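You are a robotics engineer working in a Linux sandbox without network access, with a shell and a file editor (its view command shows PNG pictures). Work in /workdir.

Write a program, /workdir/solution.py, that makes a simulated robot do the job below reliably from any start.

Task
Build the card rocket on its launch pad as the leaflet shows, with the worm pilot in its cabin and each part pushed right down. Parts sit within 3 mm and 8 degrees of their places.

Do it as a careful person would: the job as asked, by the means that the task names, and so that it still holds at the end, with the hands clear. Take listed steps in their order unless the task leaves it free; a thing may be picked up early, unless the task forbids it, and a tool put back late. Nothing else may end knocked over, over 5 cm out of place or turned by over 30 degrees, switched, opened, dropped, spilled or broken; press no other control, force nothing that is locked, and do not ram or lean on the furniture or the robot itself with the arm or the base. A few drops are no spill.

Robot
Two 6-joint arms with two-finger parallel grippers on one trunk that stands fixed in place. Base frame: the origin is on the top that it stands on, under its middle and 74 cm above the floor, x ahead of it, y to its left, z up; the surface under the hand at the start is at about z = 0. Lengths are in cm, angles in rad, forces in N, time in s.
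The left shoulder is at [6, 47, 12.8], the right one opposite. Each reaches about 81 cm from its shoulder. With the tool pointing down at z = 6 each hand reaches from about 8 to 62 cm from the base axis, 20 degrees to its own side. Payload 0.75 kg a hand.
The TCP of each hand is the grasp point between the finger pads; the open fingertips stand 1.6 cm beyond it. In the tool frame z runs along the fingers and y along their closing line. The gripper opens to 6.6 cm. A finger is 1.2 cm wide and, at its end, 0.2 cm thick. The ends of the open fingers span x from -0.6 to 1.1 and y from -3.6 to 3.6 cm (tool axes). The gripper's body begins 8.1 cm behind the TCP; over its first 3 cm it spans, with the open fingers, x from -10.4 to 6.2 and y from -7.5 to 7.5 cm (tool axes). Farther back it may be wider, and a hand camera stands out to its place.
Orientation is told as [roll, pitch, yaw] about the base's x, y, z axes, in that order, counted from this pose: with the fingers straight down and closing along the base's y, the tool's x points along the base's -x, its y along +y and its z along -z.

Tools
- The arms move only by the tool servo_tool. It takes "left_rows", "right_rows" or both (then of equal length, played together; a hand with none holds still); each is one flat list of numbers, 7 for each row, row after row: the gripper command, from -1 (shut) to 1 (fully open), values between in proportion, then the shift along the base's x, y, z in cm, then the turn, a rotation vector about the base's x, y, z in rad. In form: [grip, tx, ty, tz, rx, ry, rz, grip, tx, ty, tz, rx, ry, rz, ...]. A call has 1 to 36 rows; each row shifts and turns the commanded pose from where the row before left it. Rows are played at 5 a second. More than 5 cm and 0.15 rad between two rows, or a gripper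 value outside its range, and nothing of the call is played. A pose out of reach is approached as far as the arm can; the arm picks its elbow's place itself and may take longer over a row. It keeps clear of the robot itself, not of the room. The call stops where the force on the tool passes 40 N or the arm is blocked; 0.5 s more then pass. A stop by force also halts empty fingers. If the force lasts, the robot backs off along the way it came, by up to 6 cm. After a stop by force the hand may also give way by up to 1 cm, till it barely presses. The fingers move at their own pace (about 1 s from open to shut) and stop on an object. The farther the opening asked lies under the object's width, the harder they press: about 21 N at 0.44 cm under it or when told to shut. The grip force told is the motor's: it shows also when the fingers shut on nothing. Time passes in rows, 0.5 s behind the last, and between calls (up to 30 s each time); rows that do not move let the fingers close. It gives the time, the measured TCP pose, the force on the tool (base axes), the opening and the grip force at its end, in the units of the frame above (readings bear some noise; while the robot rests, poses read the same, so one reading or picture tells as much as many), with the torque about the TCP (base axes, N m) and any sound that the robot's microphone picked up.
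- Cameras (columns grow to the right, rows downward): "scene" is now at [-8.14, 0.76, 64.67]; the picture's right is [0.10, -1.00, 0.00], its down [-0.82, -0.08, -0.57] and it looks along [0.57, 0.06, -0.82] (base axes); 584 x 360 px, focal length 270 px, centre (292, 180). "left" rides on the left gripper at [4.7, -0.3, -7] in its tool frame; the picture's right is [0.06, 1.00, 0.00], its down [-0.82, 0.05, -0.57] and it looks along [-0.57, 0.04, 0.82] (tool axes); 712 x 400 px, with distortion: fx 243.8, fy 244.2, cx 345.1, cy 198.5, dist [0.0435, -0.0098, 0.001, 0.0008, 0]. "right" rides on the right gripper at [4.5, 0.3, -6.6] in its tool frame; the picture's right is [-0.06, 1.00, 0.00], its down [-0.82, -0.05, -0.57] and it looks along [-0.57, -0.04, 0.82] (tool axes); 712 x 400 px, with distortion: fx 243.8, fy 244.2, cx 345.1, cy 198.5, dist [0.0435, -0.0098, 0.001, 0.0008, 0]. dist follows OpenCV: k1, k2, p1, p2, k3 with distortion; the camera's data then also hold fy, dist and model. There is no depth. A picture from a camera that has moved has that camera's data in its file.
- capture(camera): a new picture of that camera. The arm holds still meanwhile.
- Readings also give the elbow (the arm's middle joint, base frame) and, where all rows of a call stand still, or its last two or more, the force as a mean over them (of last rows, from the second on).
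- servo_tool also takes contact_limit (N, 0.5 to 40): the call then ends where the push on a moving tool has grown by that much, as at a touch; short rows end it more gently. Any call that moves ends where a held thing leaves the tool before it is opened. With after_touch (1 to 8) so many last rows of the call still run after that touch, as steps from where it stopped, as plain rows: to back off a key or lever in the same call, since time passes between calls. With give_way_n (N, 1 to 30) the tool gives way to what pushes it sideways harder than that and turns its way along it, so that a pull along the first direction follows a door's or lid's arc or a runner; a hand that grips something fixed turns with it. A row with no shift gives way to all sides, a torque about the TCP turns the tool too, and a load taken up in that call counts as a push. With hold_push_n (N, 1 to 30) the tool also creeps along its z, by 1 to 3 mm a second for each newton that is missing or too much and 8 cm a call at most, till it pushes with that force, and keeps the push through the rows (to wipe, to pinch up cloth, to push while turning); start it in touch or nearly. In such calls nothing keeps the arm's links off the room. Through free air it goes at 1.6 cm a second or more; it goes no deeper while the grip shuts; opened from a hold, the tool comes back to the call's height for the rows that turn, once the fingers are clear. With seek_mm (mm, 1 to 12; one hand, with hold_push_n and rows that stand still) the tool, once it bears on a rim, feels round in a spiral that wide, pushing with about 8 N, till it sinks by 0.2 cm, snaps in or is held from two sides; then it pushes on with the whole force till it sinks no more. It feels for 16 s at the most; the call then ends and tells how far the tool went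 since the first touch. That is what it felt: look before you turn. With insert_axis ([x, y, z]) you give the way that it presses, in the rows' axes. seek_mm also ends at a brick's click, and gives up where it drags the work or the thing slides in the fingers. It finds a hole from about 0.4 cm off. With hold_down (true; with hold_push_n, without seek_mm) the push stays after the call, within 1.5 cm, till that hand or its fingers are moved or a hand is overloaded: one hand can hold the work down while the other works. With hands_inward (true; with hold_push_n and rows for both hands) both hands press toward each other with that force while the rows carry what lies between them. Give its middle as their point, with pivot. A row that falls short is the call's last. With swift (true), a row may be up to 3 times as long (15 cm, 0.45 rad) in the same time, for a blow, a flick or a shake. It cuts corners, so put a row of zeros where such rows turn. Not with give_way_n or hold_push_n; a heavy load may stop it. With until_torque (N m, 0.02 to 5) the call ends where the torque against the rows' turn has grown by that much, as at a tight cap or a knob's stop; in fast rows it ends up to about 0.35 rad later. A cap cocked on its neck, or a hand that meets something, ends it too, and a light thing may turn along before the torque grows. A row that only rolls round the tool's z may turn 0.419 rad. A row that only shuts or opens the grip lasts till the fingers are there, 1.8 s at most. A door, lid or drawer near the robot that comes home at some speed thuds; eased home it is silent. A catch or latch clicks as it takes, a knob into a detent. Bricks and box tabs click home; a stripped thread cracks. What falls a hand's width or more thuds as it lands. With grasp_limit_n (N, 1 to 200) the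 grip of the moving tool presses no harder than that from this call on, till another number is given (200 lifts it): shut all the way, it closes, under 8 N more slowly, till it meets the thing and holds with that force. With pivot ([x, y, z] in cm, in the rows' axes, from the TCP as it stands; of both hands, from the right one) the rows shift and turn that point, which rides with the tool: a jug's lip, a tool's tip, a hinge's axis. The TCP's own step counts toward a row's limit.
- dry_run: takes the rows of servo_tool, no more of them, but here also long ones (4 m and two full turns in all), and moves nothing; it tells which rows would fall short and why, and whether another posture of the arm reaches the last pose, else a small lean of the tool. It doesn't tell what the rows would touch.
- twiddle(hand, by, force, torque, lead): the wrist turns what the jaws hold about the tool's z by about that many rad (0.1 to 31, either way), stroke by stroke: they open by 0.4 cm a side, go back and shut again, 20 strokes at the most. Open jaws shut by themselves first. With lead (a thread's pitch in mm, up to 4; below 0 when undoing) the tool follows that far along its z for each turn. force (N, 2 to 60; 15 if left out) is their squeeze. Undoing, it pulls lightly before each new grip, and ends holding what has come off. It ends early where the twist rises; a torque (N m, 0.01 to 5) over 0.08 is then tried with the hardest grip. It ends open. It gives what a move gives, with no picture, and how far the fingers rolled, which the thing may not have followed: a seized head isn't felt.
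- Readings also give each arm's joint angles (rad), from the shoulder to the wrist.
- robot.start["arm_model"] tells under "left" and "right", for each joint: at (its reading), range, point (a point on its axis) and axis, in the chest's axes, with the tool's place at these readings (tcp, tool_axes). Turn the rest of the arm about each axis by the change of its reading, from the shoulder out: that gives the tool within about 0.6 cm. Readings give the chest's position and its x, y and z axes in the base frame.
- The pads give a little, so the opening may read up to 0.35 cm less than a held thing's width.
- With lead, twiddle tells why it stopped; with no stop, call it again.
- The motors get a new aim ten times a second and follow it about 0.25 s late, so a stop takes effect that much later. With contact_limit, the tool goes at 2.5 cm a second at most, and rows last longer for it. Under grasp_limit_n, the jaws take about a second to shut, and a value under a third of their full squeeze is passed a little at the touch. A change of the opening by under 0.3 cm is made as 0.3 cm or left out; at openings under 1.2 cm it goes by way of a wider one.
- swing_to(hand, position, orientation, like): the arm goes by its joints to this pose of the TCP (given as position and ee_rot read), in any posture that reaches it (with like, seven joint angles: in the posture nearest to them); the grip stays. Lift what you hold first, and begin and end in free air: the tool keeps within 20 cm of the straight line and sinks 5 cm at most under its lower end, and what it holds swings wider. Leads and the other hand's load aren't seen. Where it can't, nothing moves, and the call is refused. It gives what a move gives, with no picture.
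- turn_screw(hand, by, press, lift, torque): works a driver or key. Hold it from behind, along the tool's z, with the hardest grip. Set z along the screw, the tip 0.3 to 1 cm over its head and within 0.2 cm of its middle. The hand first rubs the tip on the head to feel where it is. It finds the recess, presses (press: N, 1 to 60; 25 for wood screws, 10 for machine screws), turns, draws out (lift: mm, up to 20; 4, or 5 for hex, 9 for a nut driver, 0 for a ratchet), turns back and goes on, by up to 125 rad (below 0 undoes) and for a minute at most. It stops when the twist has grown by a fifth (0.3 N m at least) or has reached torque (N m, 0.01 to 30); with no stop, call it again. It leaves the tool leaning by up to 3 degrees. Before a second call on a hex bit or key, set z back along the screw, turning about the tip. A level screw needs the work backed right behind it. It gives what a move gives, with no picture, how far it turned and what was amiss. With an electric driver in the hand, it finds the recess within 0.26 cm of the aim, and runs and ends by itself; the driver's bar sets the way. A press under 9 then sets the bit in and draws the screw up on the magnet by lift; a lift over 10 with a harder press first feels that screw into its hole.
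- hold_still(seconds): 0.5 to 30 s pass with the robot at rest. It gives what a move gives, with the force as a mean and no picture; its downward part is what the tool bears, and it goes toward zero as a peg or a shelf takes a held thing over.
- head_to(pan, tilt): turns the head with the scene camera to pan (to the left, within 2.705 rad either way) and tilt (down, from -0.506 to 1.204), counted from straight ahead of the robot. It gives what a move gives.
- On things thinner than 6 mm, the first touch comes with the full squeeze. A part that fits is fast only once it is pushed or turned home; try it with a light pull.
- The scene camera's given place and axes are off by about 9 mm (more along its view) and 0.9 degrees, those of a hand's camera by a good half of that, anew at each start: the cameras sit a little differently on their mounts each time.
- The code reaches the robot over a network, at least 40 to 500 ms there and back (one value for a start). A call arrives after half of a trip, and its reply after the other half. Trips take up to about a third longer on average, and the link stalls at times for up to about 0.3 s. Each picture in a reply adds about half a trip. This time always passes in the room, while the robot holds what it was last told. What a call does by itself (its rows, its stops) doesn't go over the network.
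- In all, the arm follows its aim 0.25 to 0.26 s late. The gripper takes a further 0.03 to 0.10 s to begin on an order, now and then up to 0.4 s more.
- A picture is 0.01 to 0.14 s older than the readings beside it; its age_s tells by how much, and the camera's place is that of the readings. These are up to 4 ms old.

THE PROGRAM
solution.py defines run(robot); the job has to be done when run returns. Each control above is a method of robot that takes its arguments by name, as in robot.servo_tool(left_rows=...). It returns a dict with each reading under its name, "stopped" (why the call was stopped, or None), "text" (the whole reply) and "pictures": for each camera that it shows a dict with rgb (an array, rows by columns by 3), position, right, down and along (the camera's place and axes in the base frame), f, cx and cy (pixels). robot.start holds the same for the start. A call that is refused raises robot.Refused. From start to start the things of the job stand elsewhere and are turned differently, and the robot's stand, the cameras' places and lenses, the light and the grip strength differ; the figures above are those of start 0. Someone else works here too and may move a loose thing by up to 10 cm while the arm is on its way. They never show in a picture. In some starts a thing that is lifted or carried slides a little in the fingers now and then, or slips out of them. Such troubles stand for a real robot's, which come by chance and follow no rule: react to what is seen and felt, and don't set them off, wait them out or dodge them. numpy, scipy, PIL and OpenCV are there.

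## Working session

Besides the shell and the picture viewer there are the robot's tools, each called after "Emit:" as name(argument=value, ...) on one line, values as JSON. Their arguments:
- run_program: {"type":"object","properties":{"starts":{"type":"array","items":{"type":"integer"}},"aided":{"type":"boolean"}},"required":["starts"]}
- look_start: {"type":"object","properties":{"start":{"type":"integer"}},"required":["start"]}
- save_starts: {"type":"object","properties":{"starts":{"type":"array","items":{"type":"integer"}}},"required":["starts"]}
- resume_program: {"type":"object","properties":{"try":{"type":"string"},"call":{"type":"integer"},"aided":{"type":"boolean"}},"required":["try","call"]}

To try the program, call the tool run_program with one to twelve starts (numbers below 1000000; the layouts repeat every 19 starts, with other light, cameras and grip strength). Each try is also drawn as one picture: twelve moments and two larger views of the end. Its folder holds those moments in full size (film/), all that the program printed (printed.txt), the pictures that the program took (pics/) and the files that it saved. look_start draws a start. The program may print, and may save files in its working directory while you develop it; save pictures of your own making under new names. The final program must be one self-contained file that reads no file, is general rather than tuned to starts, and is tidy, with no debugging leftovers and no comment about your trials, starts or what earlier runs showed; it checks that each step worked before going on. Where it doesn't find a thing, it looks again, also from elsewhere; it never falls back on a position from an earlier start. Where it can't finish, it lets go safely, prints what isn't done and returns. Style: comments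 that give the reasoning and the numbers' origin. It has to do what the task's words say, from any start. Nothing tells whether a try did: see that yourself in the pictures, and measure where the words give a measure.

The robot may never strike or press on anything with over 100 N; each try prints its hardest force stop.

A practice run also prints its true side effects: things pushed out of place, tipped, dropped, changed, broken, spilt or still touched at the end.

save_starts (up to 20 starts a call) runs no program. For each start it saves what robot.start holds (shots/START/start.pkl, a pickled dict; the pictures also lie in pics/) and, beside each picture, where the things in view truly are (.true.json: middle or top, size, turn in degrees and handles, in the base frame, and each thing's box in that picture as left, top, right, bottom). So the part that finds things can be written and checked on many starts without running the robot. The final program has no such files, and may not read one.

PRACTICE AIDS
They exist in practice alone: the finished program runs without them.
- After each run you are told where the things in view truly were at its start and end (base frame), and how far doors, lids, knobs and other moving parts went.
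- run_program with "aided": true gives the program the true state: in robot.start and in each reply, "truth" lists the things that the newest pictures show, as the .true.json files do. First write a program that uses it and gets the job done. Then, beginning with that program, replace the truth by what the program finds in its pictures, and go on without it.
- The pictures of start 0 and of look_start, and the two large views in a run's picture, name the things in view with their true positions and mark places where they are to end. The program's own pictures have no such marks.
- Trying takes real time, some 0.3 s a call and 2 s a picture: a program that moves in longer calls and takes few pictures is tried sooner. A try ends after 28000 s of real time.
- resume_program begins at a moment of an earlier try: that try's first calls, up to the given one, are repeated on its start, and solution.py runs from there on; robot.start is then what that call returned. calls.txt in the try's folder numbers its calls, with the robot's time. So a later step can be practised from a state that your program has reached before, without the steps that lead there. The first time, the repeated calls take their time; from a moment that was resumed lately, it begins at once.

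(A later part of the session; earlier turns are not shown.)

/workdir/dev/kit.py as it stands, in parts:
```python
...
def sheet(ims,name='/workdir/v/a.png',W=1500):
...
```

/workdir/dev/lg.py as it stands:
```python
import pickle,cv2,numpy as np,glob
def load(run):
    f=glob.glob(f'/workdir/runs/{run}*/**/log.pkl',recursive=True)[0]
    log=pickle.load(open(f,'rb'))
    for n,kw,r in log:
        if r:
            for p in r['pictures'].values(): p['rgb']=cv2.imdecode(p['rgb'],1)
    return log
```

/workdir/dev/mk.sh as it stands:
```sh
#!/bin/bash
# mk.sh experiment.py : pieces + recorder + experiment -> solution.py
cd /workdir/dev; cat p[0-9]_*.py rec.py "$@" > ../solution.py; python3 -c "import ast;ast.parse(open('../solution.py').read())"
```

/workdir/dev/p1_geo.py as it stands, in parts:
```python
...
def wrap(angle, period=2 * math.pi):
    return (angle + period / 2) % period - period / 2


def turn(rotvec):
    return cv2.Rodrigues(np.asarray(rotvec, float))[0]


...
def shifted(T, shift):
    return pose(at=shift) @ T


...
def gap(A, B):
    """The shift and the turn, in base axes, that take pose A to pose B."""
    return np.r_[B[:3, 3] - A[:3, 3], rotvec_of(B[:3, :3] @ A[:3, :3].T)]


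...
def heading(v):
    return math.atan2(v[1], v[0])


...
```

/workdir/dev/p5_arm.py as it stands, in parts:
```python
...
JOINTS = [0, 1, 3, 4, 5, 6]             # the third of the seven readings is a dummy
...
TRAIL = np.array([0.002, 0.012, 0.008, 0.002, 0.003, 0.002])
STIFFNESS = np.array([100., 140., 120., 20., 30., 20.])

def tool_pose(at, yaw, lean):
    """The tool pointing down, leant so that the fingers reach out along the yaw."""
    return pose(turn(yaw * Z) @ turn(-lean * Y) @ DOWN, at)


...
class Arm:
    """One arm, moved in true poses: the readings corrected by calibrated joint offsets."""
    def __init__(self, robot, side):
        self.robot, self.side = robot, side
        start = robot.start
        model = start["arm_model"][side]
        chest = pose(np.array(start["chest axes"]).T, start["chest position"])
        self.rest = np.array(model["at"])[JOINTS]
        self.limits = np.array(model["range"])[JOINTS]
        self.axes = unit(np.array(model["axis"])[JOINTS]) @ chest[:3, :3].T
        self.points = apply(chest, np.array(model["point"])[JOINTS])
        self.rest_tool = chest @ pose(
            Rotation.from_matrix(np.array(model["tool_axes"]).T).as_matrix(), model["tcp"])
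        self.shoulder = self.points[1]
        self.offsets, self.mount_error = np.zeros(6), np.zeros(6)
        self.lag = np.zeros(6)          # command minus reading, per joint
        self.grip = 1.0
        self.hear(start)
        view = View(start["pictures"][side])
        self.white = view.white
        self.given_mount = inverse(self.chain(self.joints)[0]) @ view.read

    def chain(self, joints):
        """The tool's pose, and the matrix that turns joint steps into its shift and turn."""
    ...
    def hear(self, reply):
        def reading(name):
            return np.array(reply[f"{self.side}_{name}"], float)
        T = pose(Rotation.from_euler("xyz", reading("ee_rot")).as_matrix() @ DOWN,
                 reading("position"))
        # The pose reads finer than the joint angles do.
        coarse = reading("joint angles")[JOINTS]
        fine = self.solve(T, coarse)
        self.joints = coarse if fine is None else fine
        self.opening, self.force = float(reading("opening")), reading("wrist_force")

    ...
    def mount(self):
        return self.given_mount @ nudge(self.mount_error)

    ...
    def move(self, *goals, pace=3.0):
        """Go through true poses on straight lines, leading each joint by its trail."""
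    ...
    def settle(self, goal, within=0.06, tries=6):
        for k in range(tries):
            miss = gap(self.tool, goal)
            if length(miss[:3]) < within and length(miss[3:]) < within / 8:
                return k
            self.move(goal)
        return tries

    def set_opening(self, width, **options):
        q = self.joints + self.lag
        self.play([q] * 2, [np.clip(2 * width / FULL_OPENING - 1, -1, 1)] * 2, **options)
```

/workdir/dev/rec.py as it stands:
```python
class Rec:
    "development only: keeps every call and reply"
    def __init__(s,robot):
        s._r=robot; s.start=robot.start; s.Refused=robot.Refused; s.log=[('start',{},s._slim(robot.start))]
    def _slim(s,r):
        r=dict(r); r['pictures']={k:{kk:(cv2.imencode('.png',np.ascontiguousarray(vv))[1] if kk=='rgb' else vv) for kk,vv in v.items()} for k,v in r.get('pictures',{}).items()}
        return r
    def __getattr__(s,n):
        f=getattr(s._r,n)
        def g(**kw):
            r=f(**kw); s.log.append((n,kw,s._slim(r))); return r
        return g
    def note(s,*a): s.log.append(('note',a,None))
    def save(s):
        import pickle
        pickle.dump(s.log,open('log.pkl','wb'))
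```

```bash
cd /workdir/dev; cat > e4.py <<'EOF'
def run(robot):
    robot=Rec(robot); np.set_printoptions(precision=1,suppress=True,linewidth=250)
    out=open('out.txt','w')
    def P(*a): print(*a,file=out,flush=True)
    L,R=Arm(robot,'left'),Arm(robot,'right')
    pad=np.array([t for t in robot.start['truth'] if t['name']=='launch pad'][0]['centre']); 
    L.move(tool_pose([25,28,24],0,0)); R.move(tool_pose([25,-28,24],0,0))
    A=R; az=heading(pad-A.shoulder)
    G=tool_pose([pad[0],pad[1],16],az,0.4)
    A.move(shifted(G,[0,0,5]),G); B=turn(az*Z)
    robot.hold_still(seconds=20)
    def go(rows,**kw):
        r=robot.servo_tool(right_rows=[float(v) for r in rows for v in [1]+list(B@r[:3])+list(B@r[3:])],**kw); A.hear(r)
        g=gap(G,A.tool); return np.r_[B.T@g[:3]*10,B.T@g[3:]*1000,B.T@A.force,np.degrees(r['right_joint angles'])[JOINTS]]
    for ax,st in ((1,.03),(0,.03),(5,.002),(3,.002)):
        c=0
        for s,n in ((1,12),(-1,24),(1,12)):
            for k in range(n):
                c+=s*st; P(ax,'%5.1f'%(c*(10 if ax<3 else 1000)),go([np.eye(6)[ax]*s*st]))
    robot.save()
EOF
./mk.sh e4.py
```

```text
(no output)
```

Emit:
run_program(starts=[0], aided=true)

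```text
start 0: the program ran to its end; ended at 239 s after 196 calls; force stops 0; side effects: none; picture: runs/011_start0/film.png
truly, at the start (base frame, cm): launch pad middle [33.6, -0.2, 2.4], turned -89.0 degrees; fin card middle [20.0, 7.6, 3.6], turned -89.0 degrees; fin card middle [20.3, -8.4, 3.6], turned -89.0 degrees; slit tube middle [28.9, 25.3, 4.0], turned 72.0 degrees; cabin deck middle [43.2, -14.8, 2.7], turned -12.0 degrees; worm pilot middle [23.5, -16.3, 3.4], turned -116.0 degrees; cabin tube middle [37.4, 16.4, 4.1], turned 19.0 degrees; nose cone middle [32.4, -21.4, 4.2], turned -157.0 degrees; rocket project board middle [41.1, -0.1, 1.2], turned -89.0 degrees; rocket leaflet middle [57.0, 0.2, 14.2], turned -89.0 degrees
truly, at the end (base frame, cm): launch pad middle [33.6, -0.2, 2.4], turned -89.0 degrees; fin card middle [20.0, 7.6, 3.6], turned -89.0 degrees; fin card middle [20.3, -8.4, 3.6], turned -89.0 degrees; slit tube middle [28.9, 25.3, 4.0], turned 72.0 degrees; cabin deck middle [43.2, -14.8, 2.7], turned -12.0 degrees; worm pilot middle [23.5, -16.3, 3.4], turned -116.0 degrees; cabin tube middle [37.4, 16.4, 4.1], turned 19.0 degrees; nose cone middle [32.4, -21.4, 4.2], turned -157.0 degrees; rocket project board middle [41.1, -0.1, 1.2], turned -89.0 degrees; rocket leaflet middle [57.0, 0.2, 14.2], turned -89.0 degrees
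```

```bash
cd /workdir; python3 -c "
import re
L=open('runs/011_start0/out.txt').read().split('\n')
import numpy as np
np.set_printoptions(precision=1,suppress=True,linewidth=330)
D=np.array([[float(x) for x in re.findall(r'-?\d+\.?\d*',l)] for l in L if l])
for ax,cols in ((1,(3,2,5,9,11,14)),(0,(2,3,4,8)),(5,(7,3,16)),(3,(5,3,14))):
    d=D[D[:,0]==ax]; print('axis',ax); print('cmd',' '.join('%.1f'%v for v in d[:,1]))
    for c in cols: print(c,' '.join('%.1f'%v for v in d[:,c]))
"
```

```text
axis 1
cmd 0.3 0.6 0.9 1.2 1.5 1.8 2.1 2.4 2.7 3.0 3.3 3.6 3.3 3.0 2.7 2.4 2.1 1.8 1.5 1.2 0.9 0.6 0.3 0.0 -0.3 -0.6 -0.9 -1.2 -1.5 -1.8 -2.1 -2.4 -2.7 -3.0 -3.3 -3.6 -3.3 -3.0 -2.7 -2.4 -2.1 -1.8 -1.5 -1.2 -0.9 -0.6 -0.3 0.0
3 2.3 2.3 2.4 2.7 2.8 2.9 4.0 4.1 4.1 4.3 5.0 5.5 5.6 5.6 5.6 5.6 5.5 5.4 5.3 5.3 4.5 3.6 3.0 3.0 2.9 2.3 2.1 2.1 1.7 1.1 0.1 0.0 -0.1 -0.6 -1.4 -2.1 -2.1 -2.2 -2.2 -2.2 -2.1 -2.0 -2.0 -1.4 -0.6 -0.5 -0.4 1.0
2 -5.9 -5.9 -5.8 -5.8 -5.8 -5.9 -5.6 -5.6 -5.6 -5.5 -5.7 -5.7 -5.6 -5.5 -5.5 -5.5 -5.4 -5.5 -5.4 -5.4 -5.6 -5.7 -6.1 -6.2 -6.0 -6.0 -6.0 -5.9 -5.6 -5.5 -5.7 -5.8 -5.9 -5.9 -5.9 -5.9 -5.9 -5.8 -5.8 -5.7 -5.7 -5.8 -5.8 -5.7 -5.7 -5.7 -5.7 -5.8
5 11.1 11.1 11.1 11.1 11.1 11.1 11.1 11.1 11.1 11.1 11.1 11.1 11.1 11.1 11.1 11.1 11.1 11.1 11.1 11.1 11.1 11.1 13.0 13.0 13.0 13.0 13.0 13.0 13.0 13.0 13.0 13.0 13.0 13.0 13.0 13.0 13.0 13.0 13.0 13.0 13.0 13.0 13.0 13.0 13.0 13.0 13.0 14.8
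9 -0.5 0.8 1.1 -0.5 -1.6 0.3 -0.9 -1.0 0.1 0.1 -0.2 -0.6 -0.3 -0.2 -0.2 1.0 0.2 0.7 -0.0 0.8 0.4 0.6 -0.0 0.6 0.7 0.3 0.3 0.3 -1.0 0.1 -0.1 0.4 0.9 1.1 0.5 0.6 0.4 1.4 -0.2 -0.7 -0.6 0.2 0.2 0.1 -0.5 -0.8 -0.5 -0.5
11 59.5 59.5 59.5 59.5 59.5 59.5 59.6 59.6 59.6 59.7 59.7 59.8 59.8 59.8 59.8 59.8 59.8 59.8 59.8 59.8 59.7 59.6 59.5 59.5 59.5 59.4 59.4 59.4 59.3 59.3 59.1 59.1 59.1 59.1 59.0 58.9 58.9 58.9 58.9 58.9 58.9 58.9 58.9 59.0 59.0 59.0 59.1 59.2
14 0.8 0.8 0.8 0.8 0.8 0.8 0.8 0.8 0.8 0.8 0.8 0.8 0.8 0.8 0.8 0.8 0.8 0.8 0.8 0.8 0.8 0.8 0.9 0.9 0.9 0.9 0.9 0.9 0.9 1.0 1.0 1.0 1.0 1.1 1.1 1.1 1.1 1.2 1.2 1.2 1.2 1.2 1.2 1.2 1.2 1.2 1.2 1.1
axis 0
cmd 0.3 0.6 0.9 1.2 1.5 1.8 2.1 2.4 2.7 3.0 3.3 3.6 3.3 3.0 2.7 2.4 2.1 1.8 1.5 1.2 0.9 0.6 0.3 0.0 -0.3 -0.6 -0.9 -1.2 -1.5 -1.8 -2.1 -2.4 -2.7 -3.0 -3.3 -3.6 -3.3 -3.0 -2.7 -2.4 -2.1 -1.8 -1.5 -1.2 -0.9 -0.6 -0.3 0.0
2 -5.7 -5.6 -5.6 -5.4 -5.3 -5.1 -4.5 -4.2 -3.8 -2.7 -2.6 -2.5 -2.3 -2.2 -2.0 -2.0 -2.4 -2.5 -3.4 -3.9 -4.6 -4.7 -4.8 -5.0 -5.2 -6.2 -7.0 -7.2 -7.2 -7.3 -8.1 -8.3 -8.3 -8.5 -9.5 -9.6 -9.7 -9.6 -8.8 -8.7 -8.0 -7.9 -7.6 -7.4 -7.3 -6.7 -6.4 -6.4
3 1.0 1.1 1.0 1.0 1.1 1.1 1.2 1.1 1.1 1.3 1.3 1.3 1.3 1.3 1.4 1.4 1.6 1.8 1.6 1.5 1.8 1.9 1.7 1.6 1.3 1.5 1.7 1.6 1.6 1.6 1.4 1.4 1.4 1.4 1.5 1.5 1.5 1.5 1.4 1.4 1.4 1.5 1.4 1.5 1.6 1.6 1.7 1.7
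4 -15.2 -15.1 -15.0 -14.8 -14.5 -14.3 -13.3 -12.9 -12.0 -11.8 -11.7 -11.6 -11.5 -11.5 -11.4 -11.5 -12.0 -12.3 -13.6 -14.9 -16.0 -16.2 -16.9 -17.1 -17.8 -18.7 -20.6 -20.8 -20.8 -20.7 -22.0 -22.1 -22.1 -22.3 -23.8 -23.8 -23.7 -23.5 -22.1 -21.7 -20.1 -19.7 -19.5 -19.2 -19.0 -18.2 -18.0 -17.9
8 -5.7 -4.9 -6.1 -3.1 -7.5 -8.9 -9.1 -9.1 -9.0 -11.1 -8.9 -8.6 -7.7 -7.3 -7.1 -4.2 3.0 3.0 5.1 5.9 3.4 6.6 5.9 6.3 6.8 7.2 7.4 4.8 4.1 7.5 9.1 9.4 8.0 8.6 10.0 8.1 1.8 1.3 -4.1 -3.0 -5.9 -5.4 -4.5 -4.5 -4.9 -6.6 -1.3 0.8
axis 5
cmd 2.0 4.0 6.0 8.0 10.0 12.0 14.0 16.0 18.0 20.0 22.0 24.0 22.0 20.0 18.0 16.0 14.0 12.0 10.0 8.0 6.0 4.0 2.0 0.0 -2.0 -4.0 -6.0 -8.0 -10.0 -12.0 -14.0 -16.0 -18.0 -20.0 -22.0 -24.0 -22.0 -20.0 -18.0 -16.0 -14.0 -12.0 -10.0 -8.0 -6.0 -4.0 -2.0 0.0
7 6.2 6.2 6.2 6.2 10.4 10.4 11.8 11.8 18.5 18.5 18.5 25.2 25.2 25.9 25.9 18.1 18.1 18.1 18.7 18.7 18.7 8.4 6.1 6.1 6.1 6.1 -0.6 -0.5 -0.5 -0.5 -4.8 -4.8 -6.1 -16.6 -14.6 -14.6 -14.6 -14.6 -14.6 -14.6 -8.5 -7.5 -7.5 -7.6 -7.6 -4.3 -4.3 -4.3
3 1.6 1.5 1.6 1.5 1.6 1.6 1.6 1.5 2.1 2.1 2.0 1.3 1.3 1.3 1.3 0.3 0.9 1.1 1.3 1.2 1.2 0.8 1.3 1.4 1.5 1.6 1.4 1.5 1.5 1.5 1.5 1.6 1.6 1.1 1.1 1.2 1.2 1.2 1.2 1.2 1.6 1.6 1.5 1.6 1.5 1.6 1.6 1.6
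16 -0.8 -0.8 -0.8 -0.8 -1.0 -1.1 -1.1 -1.1 -1.6 -1.6 -1.6 -2.3 -2.3 -2.3 -2.3 -1.8 -1.6 -1.6 -1.6 -1.6 -1.6 -1.0 -0.7 -0.7 -0.7 -0.7 -0.2 -0.2 -0.2 -0.2 0.1 0.1 0.1 0.8 0.8 0.8 0.8 0.8 0.8 0.8 0.4 0.4 0.4 0.3 0.3 0.1 0.1 0.1
axis 3
cmd 2.0 4.0 6.0 8.0 10.0 12.0 14.0 16.0 18.0 20.0 22.0 24.0 22.0 20.0 18.0 16.0 14.0 12.0 10.0 8.0 6.0 4.0 2.0 0.0 -2.0 -4.0 -6.0 -8.0 -10.0 -12.0 -14.0 -16.0 -18.0 -20.0 -22.0 -24.0 -22.0 -20.0 -18.0 -16.0 -14.0 -12.0 -10.0 -8.0 -6.0 -4.0 -2.0 0.0
5 15.8 13.0 19.6 19.6 19.6 19.6 28.0 28.0 28.0 28.0 34.6 35.5 35.5 35.5 35.5 32.6 30.8 28.0 28.0 24.2 21.4 21.4 17.6 14.9 14.9 11.1 11.1 8.3 8.3 6.4 4.5 -4.8 -4.8 -4.8 -4.8 -4.8 -4.8 -4.8 -4.8 -4.8 -4.8 -4.8 -0.1 -0.1 6.5 6.5 6.5 6.5
3 1.7 1.2 2.1 2.1 2.0 1.9 2.1 2.1 2.1 2.1 3.3 3.4 2.9 2.2 2.2 2.1 1.8 1.5 1.6 1.4 1.6 1.6 1.8 1.3 1.4 0.6 0.7 0.2 0.3 1.1 1.1 1.9 1.8 1.9 2.0 1.9 1.9 1.9 1.7 1.7 1.6 1.6 2.1 2.1 2.8 2.7 2.7 2.3
14 1.2 1.0 1.4 1.4 1.4 1.4 1.9 1.9 1.9 1.9 2.3 2.3 2.3 2.4 2.4 2.4 2.2 2.1 2.0 1.9 1.7 1.7 1.4 1.2 1.2 1.0 1.0 0.8 0.8 0.6 0.6 -0.2 -0.2 -0.2 -0.2 -0.2 -0.2 -0.2 -0.2 -0.2 -0.2 -0.2 0.0 0.0 0.5 0.5 0.5 0.5
```

```bash
cd /workdir/dev
python3 - <<'EOF'
s=open('p5_arm.py').read()
old=s[s.index("        # The pose reads finer"):s.index("        self.opening, self.force")]
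new='''        # Angles read in steps of 0.1 degree (0.0005 rad rms), the position in steps of 0.1 mm.
        joints = reading("joint angles")[JOINTS]
        here, slopes = self.chain(joints)
        sureness = np.repeat([0.1, 1.0], 3)
        self.joints = joints + np.linalg.lstsq(
            np.vstack([slopes * sureness[:, None], np.eye(6)]),
            np.r_[gap(here, T) * sureness, np.zeros(6)], rcond=None)[0]
'''
s=s.replace(old,new).replace("STIFFNESS = np.array([100., 140., 120., 20., 30., 20.])","STIFFNESS = np.array([70., 265., 227., 10., 37., 10.])")
open('p5_arm.py','w').write(s)
EOF
cat > e5.py <<'EOF'
CAL0={'left':([-0.2,0.5,-0.3,-0.1,1.2,-2.9],[-0.07,0.18,0.16],[-0.4,0.1,0.2]),'right':([-0.5,0.2,-0.1,0.5,0.9,3.0],[0.16,0.25,-1.62],[.1,.2,.2])}
def run(robot):
    robot=Rec(robot); np.set_printoptions(precision=2,suppress=True,linewidth=250)
    out=open('out.txt','w')
    def P(*a): print(*a,file=out,flush=True)
    arms={s:Arm(robot,s) for s in ('left','right')}
    for s,A in arms.items():
        A.offsets=np.radians(CAL0[s][0]); A.mount_error=np.r_[CAL0[s][1],np.radians(CAL0[s][2])]
    T={}
    for t in robot.start['truth']: T.setdefault(t['name'],[]).append(t)
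    def park(A): A.move(tool_pose([25,28*np.sign(A.shoulder[1]),24],0,0))
    def look(A,target,lean,dist,off=0.2,tag=None):
        az=heading(np.array(target)-A.shoulder); G=tool_pose([0,0,0],az,lean)
        G[:3,3]=np.array(target)-G[:3,:3]@(A.mount[:3,3]+dist*np.array([-math.sin(off),0,math.cos(off)]))
        A.move(G); robot.hold_still(seconds=1); robot.note('shot',tag,A.side); robot.capture(camera=A.side)
    for A in arms.values(): park(A)
    try:
      for name,i,side,gz,gx in [('fin card',0,'left',5.0,0),('fin card',1,'right',5.0,0),('slit tube',0,'left',6.6,0),('cabin tube',0,'left',6.3,0),('cabin deck',0,'right',3.9,0),('worm pilot',0,'right',4.9,0),('nose cone',0,'right',3.4,0)]:
        A=arms[side]; O=arms['left' if side=='right' else 'right']; t=T[name][i]; c=np.array(t['centre'])
        az=heading(c-A.shoulder); card=name=='fin card'
        yaw=az+wrap(math.radians(t['yaw'])-az,math.pi) if card else az
        G=tool_pose([c[0],c[1],gz],yaw,0.0)
        if name=='slit tube': G=shifted(G,[0,0.5,0])
        A.move(shifted(G,[0,0,12]),shifted(G,[0,0,5])); A.settle(shifted(G,[0,0,3]),0.15,2); A.move(G,pace=1); A.settle(G,0.2,2)
        P(name,'at',gap(G,A.tool))
        A.set_opening(0,grasp_limit_n=10); A.set_opening(0); P('opening',A.opening,A.reply[side+'_gripper_force'])
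        A.move(shifted(G,[0,0,6]),pace=1); A.move(shifted(G,[0,0,14]))
        robot.note('shot',(name,i,'own'),side); robot.capture(camera=side)
        S=np.array([27,4*np.sign(A.shoulder[1]),22.0]); azs=heading(S-A.shoulder); azo=heading(S-O.shoulder)
        y0=azs+wrap(azo+math.pi/2-azs,math.pi)
        drop={'fin card':1.8,'slit tube':3.5,'cabin tube':2.8,'cabin deck':1.3,'worm pilot':1.8,'nose cone':-0.3}[name]
        A.move(tool_pose(S,y0,0.0))
        mid=S-[0,0,drop]
        look(O,mid,1.3,20,0.22,(name,i,'far'))
        look(O,mid,1.3,13.5,0.22,(name,i,'side'))
        look(O,mid,1.85,13,0.22,(name,i,'below'))
        A.move(tool_pose(S,y0-0.7*np.sign(y0-azs),0.0))
        look(O,mid,1.85,14,0.22,(name,i,'below2'))
        look(O,mid,1.3,14,0.22,(name,i,'side2'))
        look(O,mid,1.3,20,0.22,(name,i,'far2'))
        park(O)
        A.move(shifted(G,[0,0,14]),shifted(G,[0,0,4])); A.settle(shifted(G,[0,0,2]),0.1,3); A.move(shifted(G,[0,0,0.05]),pace=0.5)
        A.set_opening(6.6); A.move(shifted(G,[0,0,14])); park(A)
    finally: robot.save()
EOF
./mk.sh e5.py
```

```text
(no output)
```

Emit:
run_program(starts=[0], aided=true)

```text
start 0: the program ran to its end; ended at 469 s after 277 calls; force stops 0; side effects: none; picture: runs/012_start0/film.png
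truly, at the start (base frame, cm): launch pad middle [33.6, -0.2, 2.4], turned -89.0 degrees; fin card middle [20.0, 7.6, 3.6], turned -89.0 degrees; fin card middle [20.3, -8.4, 3.6], turned -89.0 degrees; slit tube middle [28.9, 25.3, 4.0], turned 72.0 degrees; cabin deck middle [43.2, -14.8, 2.7], turned -12.0 degrees; worm pilot middle [23.5, -16.3, 3.4], turned -116.0 degrees; cabin tube middle [37.4, 16.4, 4.1], turned 19.0 degrees; nose cone middle [32.4, -21.4, 4.2], turned -157.0 degrees; rocket project board middle [41.1, -0.1, 1.2], turned -89.0 degrees; rocket leaflet middle [57.0, 0.2, 14.2], turned -89.0 degrees
truly, at the end (base frame, cm): launch pad middle [33.6, -0.2, 2.4], turned -89.0 degrees; fin card middle [20.0, 7.9, 3.6], turned -89.0 degrees; fin card middle [20.2, -9.0, 3.6], turned -89.0 degrees; slit tube middle [29.1, 25.4, 4.0], turned 73.0 degrees; cabin deck middle [43.0, -14.9, 2.7], turned -13.0 degrees; worm pilot middle [23.8, -16.0, 3.4], turned -116.0 degrees; cabin tube middle [37.1, 16.6, 4.1], turned 19.0 degrees; nose cone middle [32.2, -21.7, 4.2], turned -157.0 degrees; rocket project board middle [41.2, -0.1, 1.2], turned -89.0 degrees; rocket leaflet middle [57.0, 0.2, 14.2], turned -89.0 degrees
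```

```bash
cd /workdir/dev; cat ../runs/012_start0/out.txt; cat > t8.py <<'EOF'
from kit import *
log=load('012'); shots={}
for n,kw,r in log:
    if n=='note': tag=kw[1]
    if n=='capture': shots[tag]=r['pictures'][kw['camera']]
if __name__=='__main__':
    ims=[]
    for tag,p in shots.items():
        if tag[2] in ('own','side','below','side2'):
            im=p['rgb'][::-1,::-1,::-1].copy(); im=cv2.resize(im,None,fx=.55,fy=.55,interpolation=cv2.INTER_AREA); cv2.putText(im,str(tag),(5,15),0,.5,(0,255,255)); ims.append(im)
    sheet(ims,W=1600)
EOF
python3 t8.py
```

```text
fin card at [-0.09 -0.08 -0.06  0.    0.    0.  ]
opening 0.27 11.0
fin card at [ 0.03  0.06 -0.07  0.    0.    0.  ]
opening 0.27 10.5
slit tube at [-0.13 -0.01 -0.03 -0.   -0.   -0.01]
opening 4.75 8.3
cabin tube at [ 0.13 -0.08 -0.01 -0.   -0.    0.  ]
opening 4.54 10.0
cabin deck at [-0.06  0.04 -0.16  0.    0.    0.  ]
opening 5.04 10.2
worm pilot at [-0.11 -0.04 -0.02 -0.   -0.01  0.  ]
opening 1.95 9.7
nose cone at [ 0.03  0.06 -0.18  0.   -0.    0.  ]
opening 4.66 9.7
```

View /workdir/v/a.png

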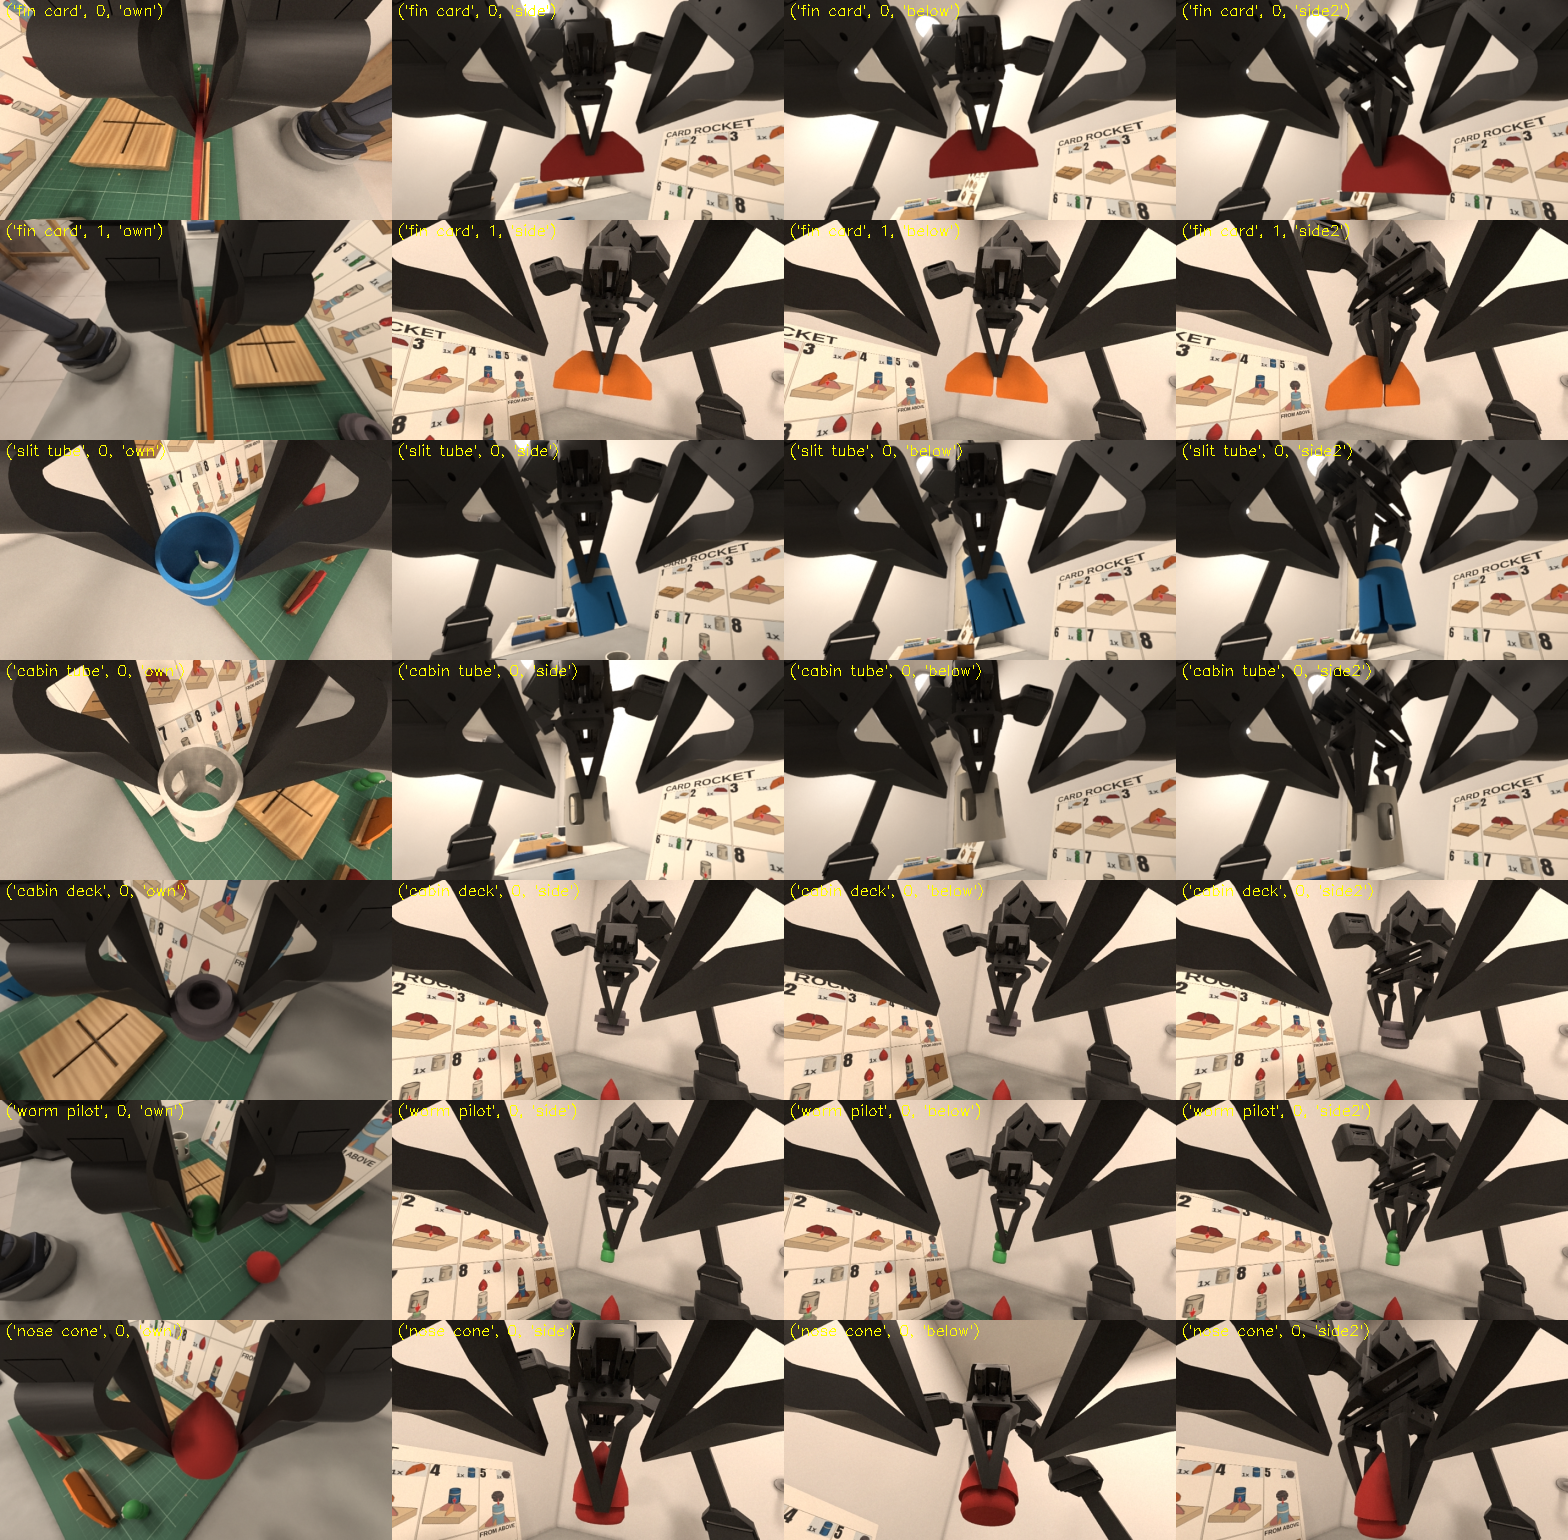

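```bash
cd /workdir/dev; python3 -c "
from kit import *
log=load('012')
for i,(n,kw,r) in enumerate(log):
    if n=='note': print(kw)
    if n=='servo_tool' and (r['stopped'] or not r['text'].startswith('time')): print('   ',i,r['stopped'],'|',r['text'].split('time:')[0][:400],np.round(r['left_position'],1),np.round(r['right_position'],1))
" | head -60
```

```text
('shot', ('fin card', 0, 'own'), 'left')
('shot', ('fin card', 0, 'far'), 'right')
('shot', ('fin card', 0, 'side'), 'right')
('shot', ('fin card', 0, 'below'), 'right')
('shot', ('fin card', 0, 'below2'), 'right')
('shot', ('fin card', 0, 'side2'), 'right')
('shot', ('fin card', 0, 'far2'), 'right')
('shot', ('fin card', 1, 'own'), 'right')
('shot', ('fin card', 1, 'far'), 'left')
('shot', ('fin card', 1, 'side'), 'left')
('shot', ('fin card', 1, 'below'), 'left')
('shot', ('fin card', 1, 'below2'), 'left')
('shot', ('fin card', 1, 'side2'), 'left')
('shot', ('fin card', 1, 'far2'), 'left')
('shot', ('slit tube', 0, 'own'), 'left')
('shot', ('slit tube', 0, 'far'), 'right')
('shot', ('slit tube', 0, 'side'), 'right')
('shot', ('slit tube', 0, 'below'), 'right')
('shot', ('slit tube', 0, 'below2'), 'right')
('shot', ('slit tube', 0, 'side2'), 'right')
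('shot', ('slit tube', 0, 'far2'), 'right')
('shot', ('cabin tube', 0, 'own'), 'left')
('shot', ('cabin tube', 0, 'far'), 'right')
('shot', ('cabin tube', 0, 'side'), 'right')
('shot', ('cabin tube', 0, 'below'), 'right')
('shot', ('cabin tube', 0, 'below2'), 'right')
('shot', ('cabin tube', 0, 'side2'), 'right')
('shot', ('cabin tube', 0, 'far2'), 'right')
('shot', ('cabin deck', 0, 'own'), 'right')
('shot', ('cabin deck', 0, 'far'), 'left')
('shot', ('cabin deck', 0, 'side'), 'left')
('shot', ('cabin deck', 0, 'below'), 'left')
('shot', ('cabin deck', 0, 'below2'), 'left')
('shot', ('cabin deck', 0, 'side2'), 'left')
('shot', ('cabin deck', 0, 'far2'), 'left')
('shot', ('worm pilot', 0, 'own'), 'right')
('shot', ('worm pilot', 0, 'far'), 'left')
('shot', ('worm pilot', 0, 'side'), 'left')
('shot', ('worm pilot', 0, 'below'), 'left')
('shot', ('worm pilot', 0, 'below2'), 'left')
('shot', ('worm pilot', 0, 'side2'), 'left')
('shot', ('worm pilot', 0, 'far2'), 'left')
('shot', ('nose cone', 0, 'own'), 'right')
('shot', ('nose cone', 0, 'far'), 'left')
('shot', ('nose cone', 0, 'side'), 'left')
('shot', ('nose cone', 0, 'below'), 'left')
('shot', ('nose cone', 0, 'below2'), 'left')
('shot', ('nose cone', 0, 'side2'), 'left')
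('shot', ('nose cone', 0, 'far2'), 'left')
```

```bash
cd /workdir/dev; cat > t9.py <<'EOF'
from t8 import *
def crop(tag,cx,cy,w,h,k=5,g=0.7):
    im=shots[tag]['rgb'][::-1,::-1,::-1]; cx=int(cx/.55); cy=int(cy/.55)
    im=im[max(cy-h//2,0):cy+h//2,cx-w//2:cx+w//2]; im=(255*(im/255)**g).astype(np.uint8)
    return cv2.resize(im,None,fx=k,fy=k,interpolation=cv2.INTER_CUBIC)
sheet([crop(('fin card',0,'side'),200,155,210,110,3.6),crop(('fin card',1,'side'),211,155,200,110,3.6),crop(('slit tube',0,'side2'),212,152,120,180,3),crop(('cabin tube',0,'side2'),200,165,120,170,3),crop(('nose cone',0,'side'),208,165,120,170,3),crop(('nose cone',0,'side2'),205,170,120,170,3),crop(('cabin deck',0,'side2'),210,152,80,70,6),crop(('cabin deck',0,'side'),220,140,80,70,6),crop(('worm pilot',0,'side2'),217,147,50,80,6)],W=1500)
EOF
python3 t9.py
```

```text
(no output)
```

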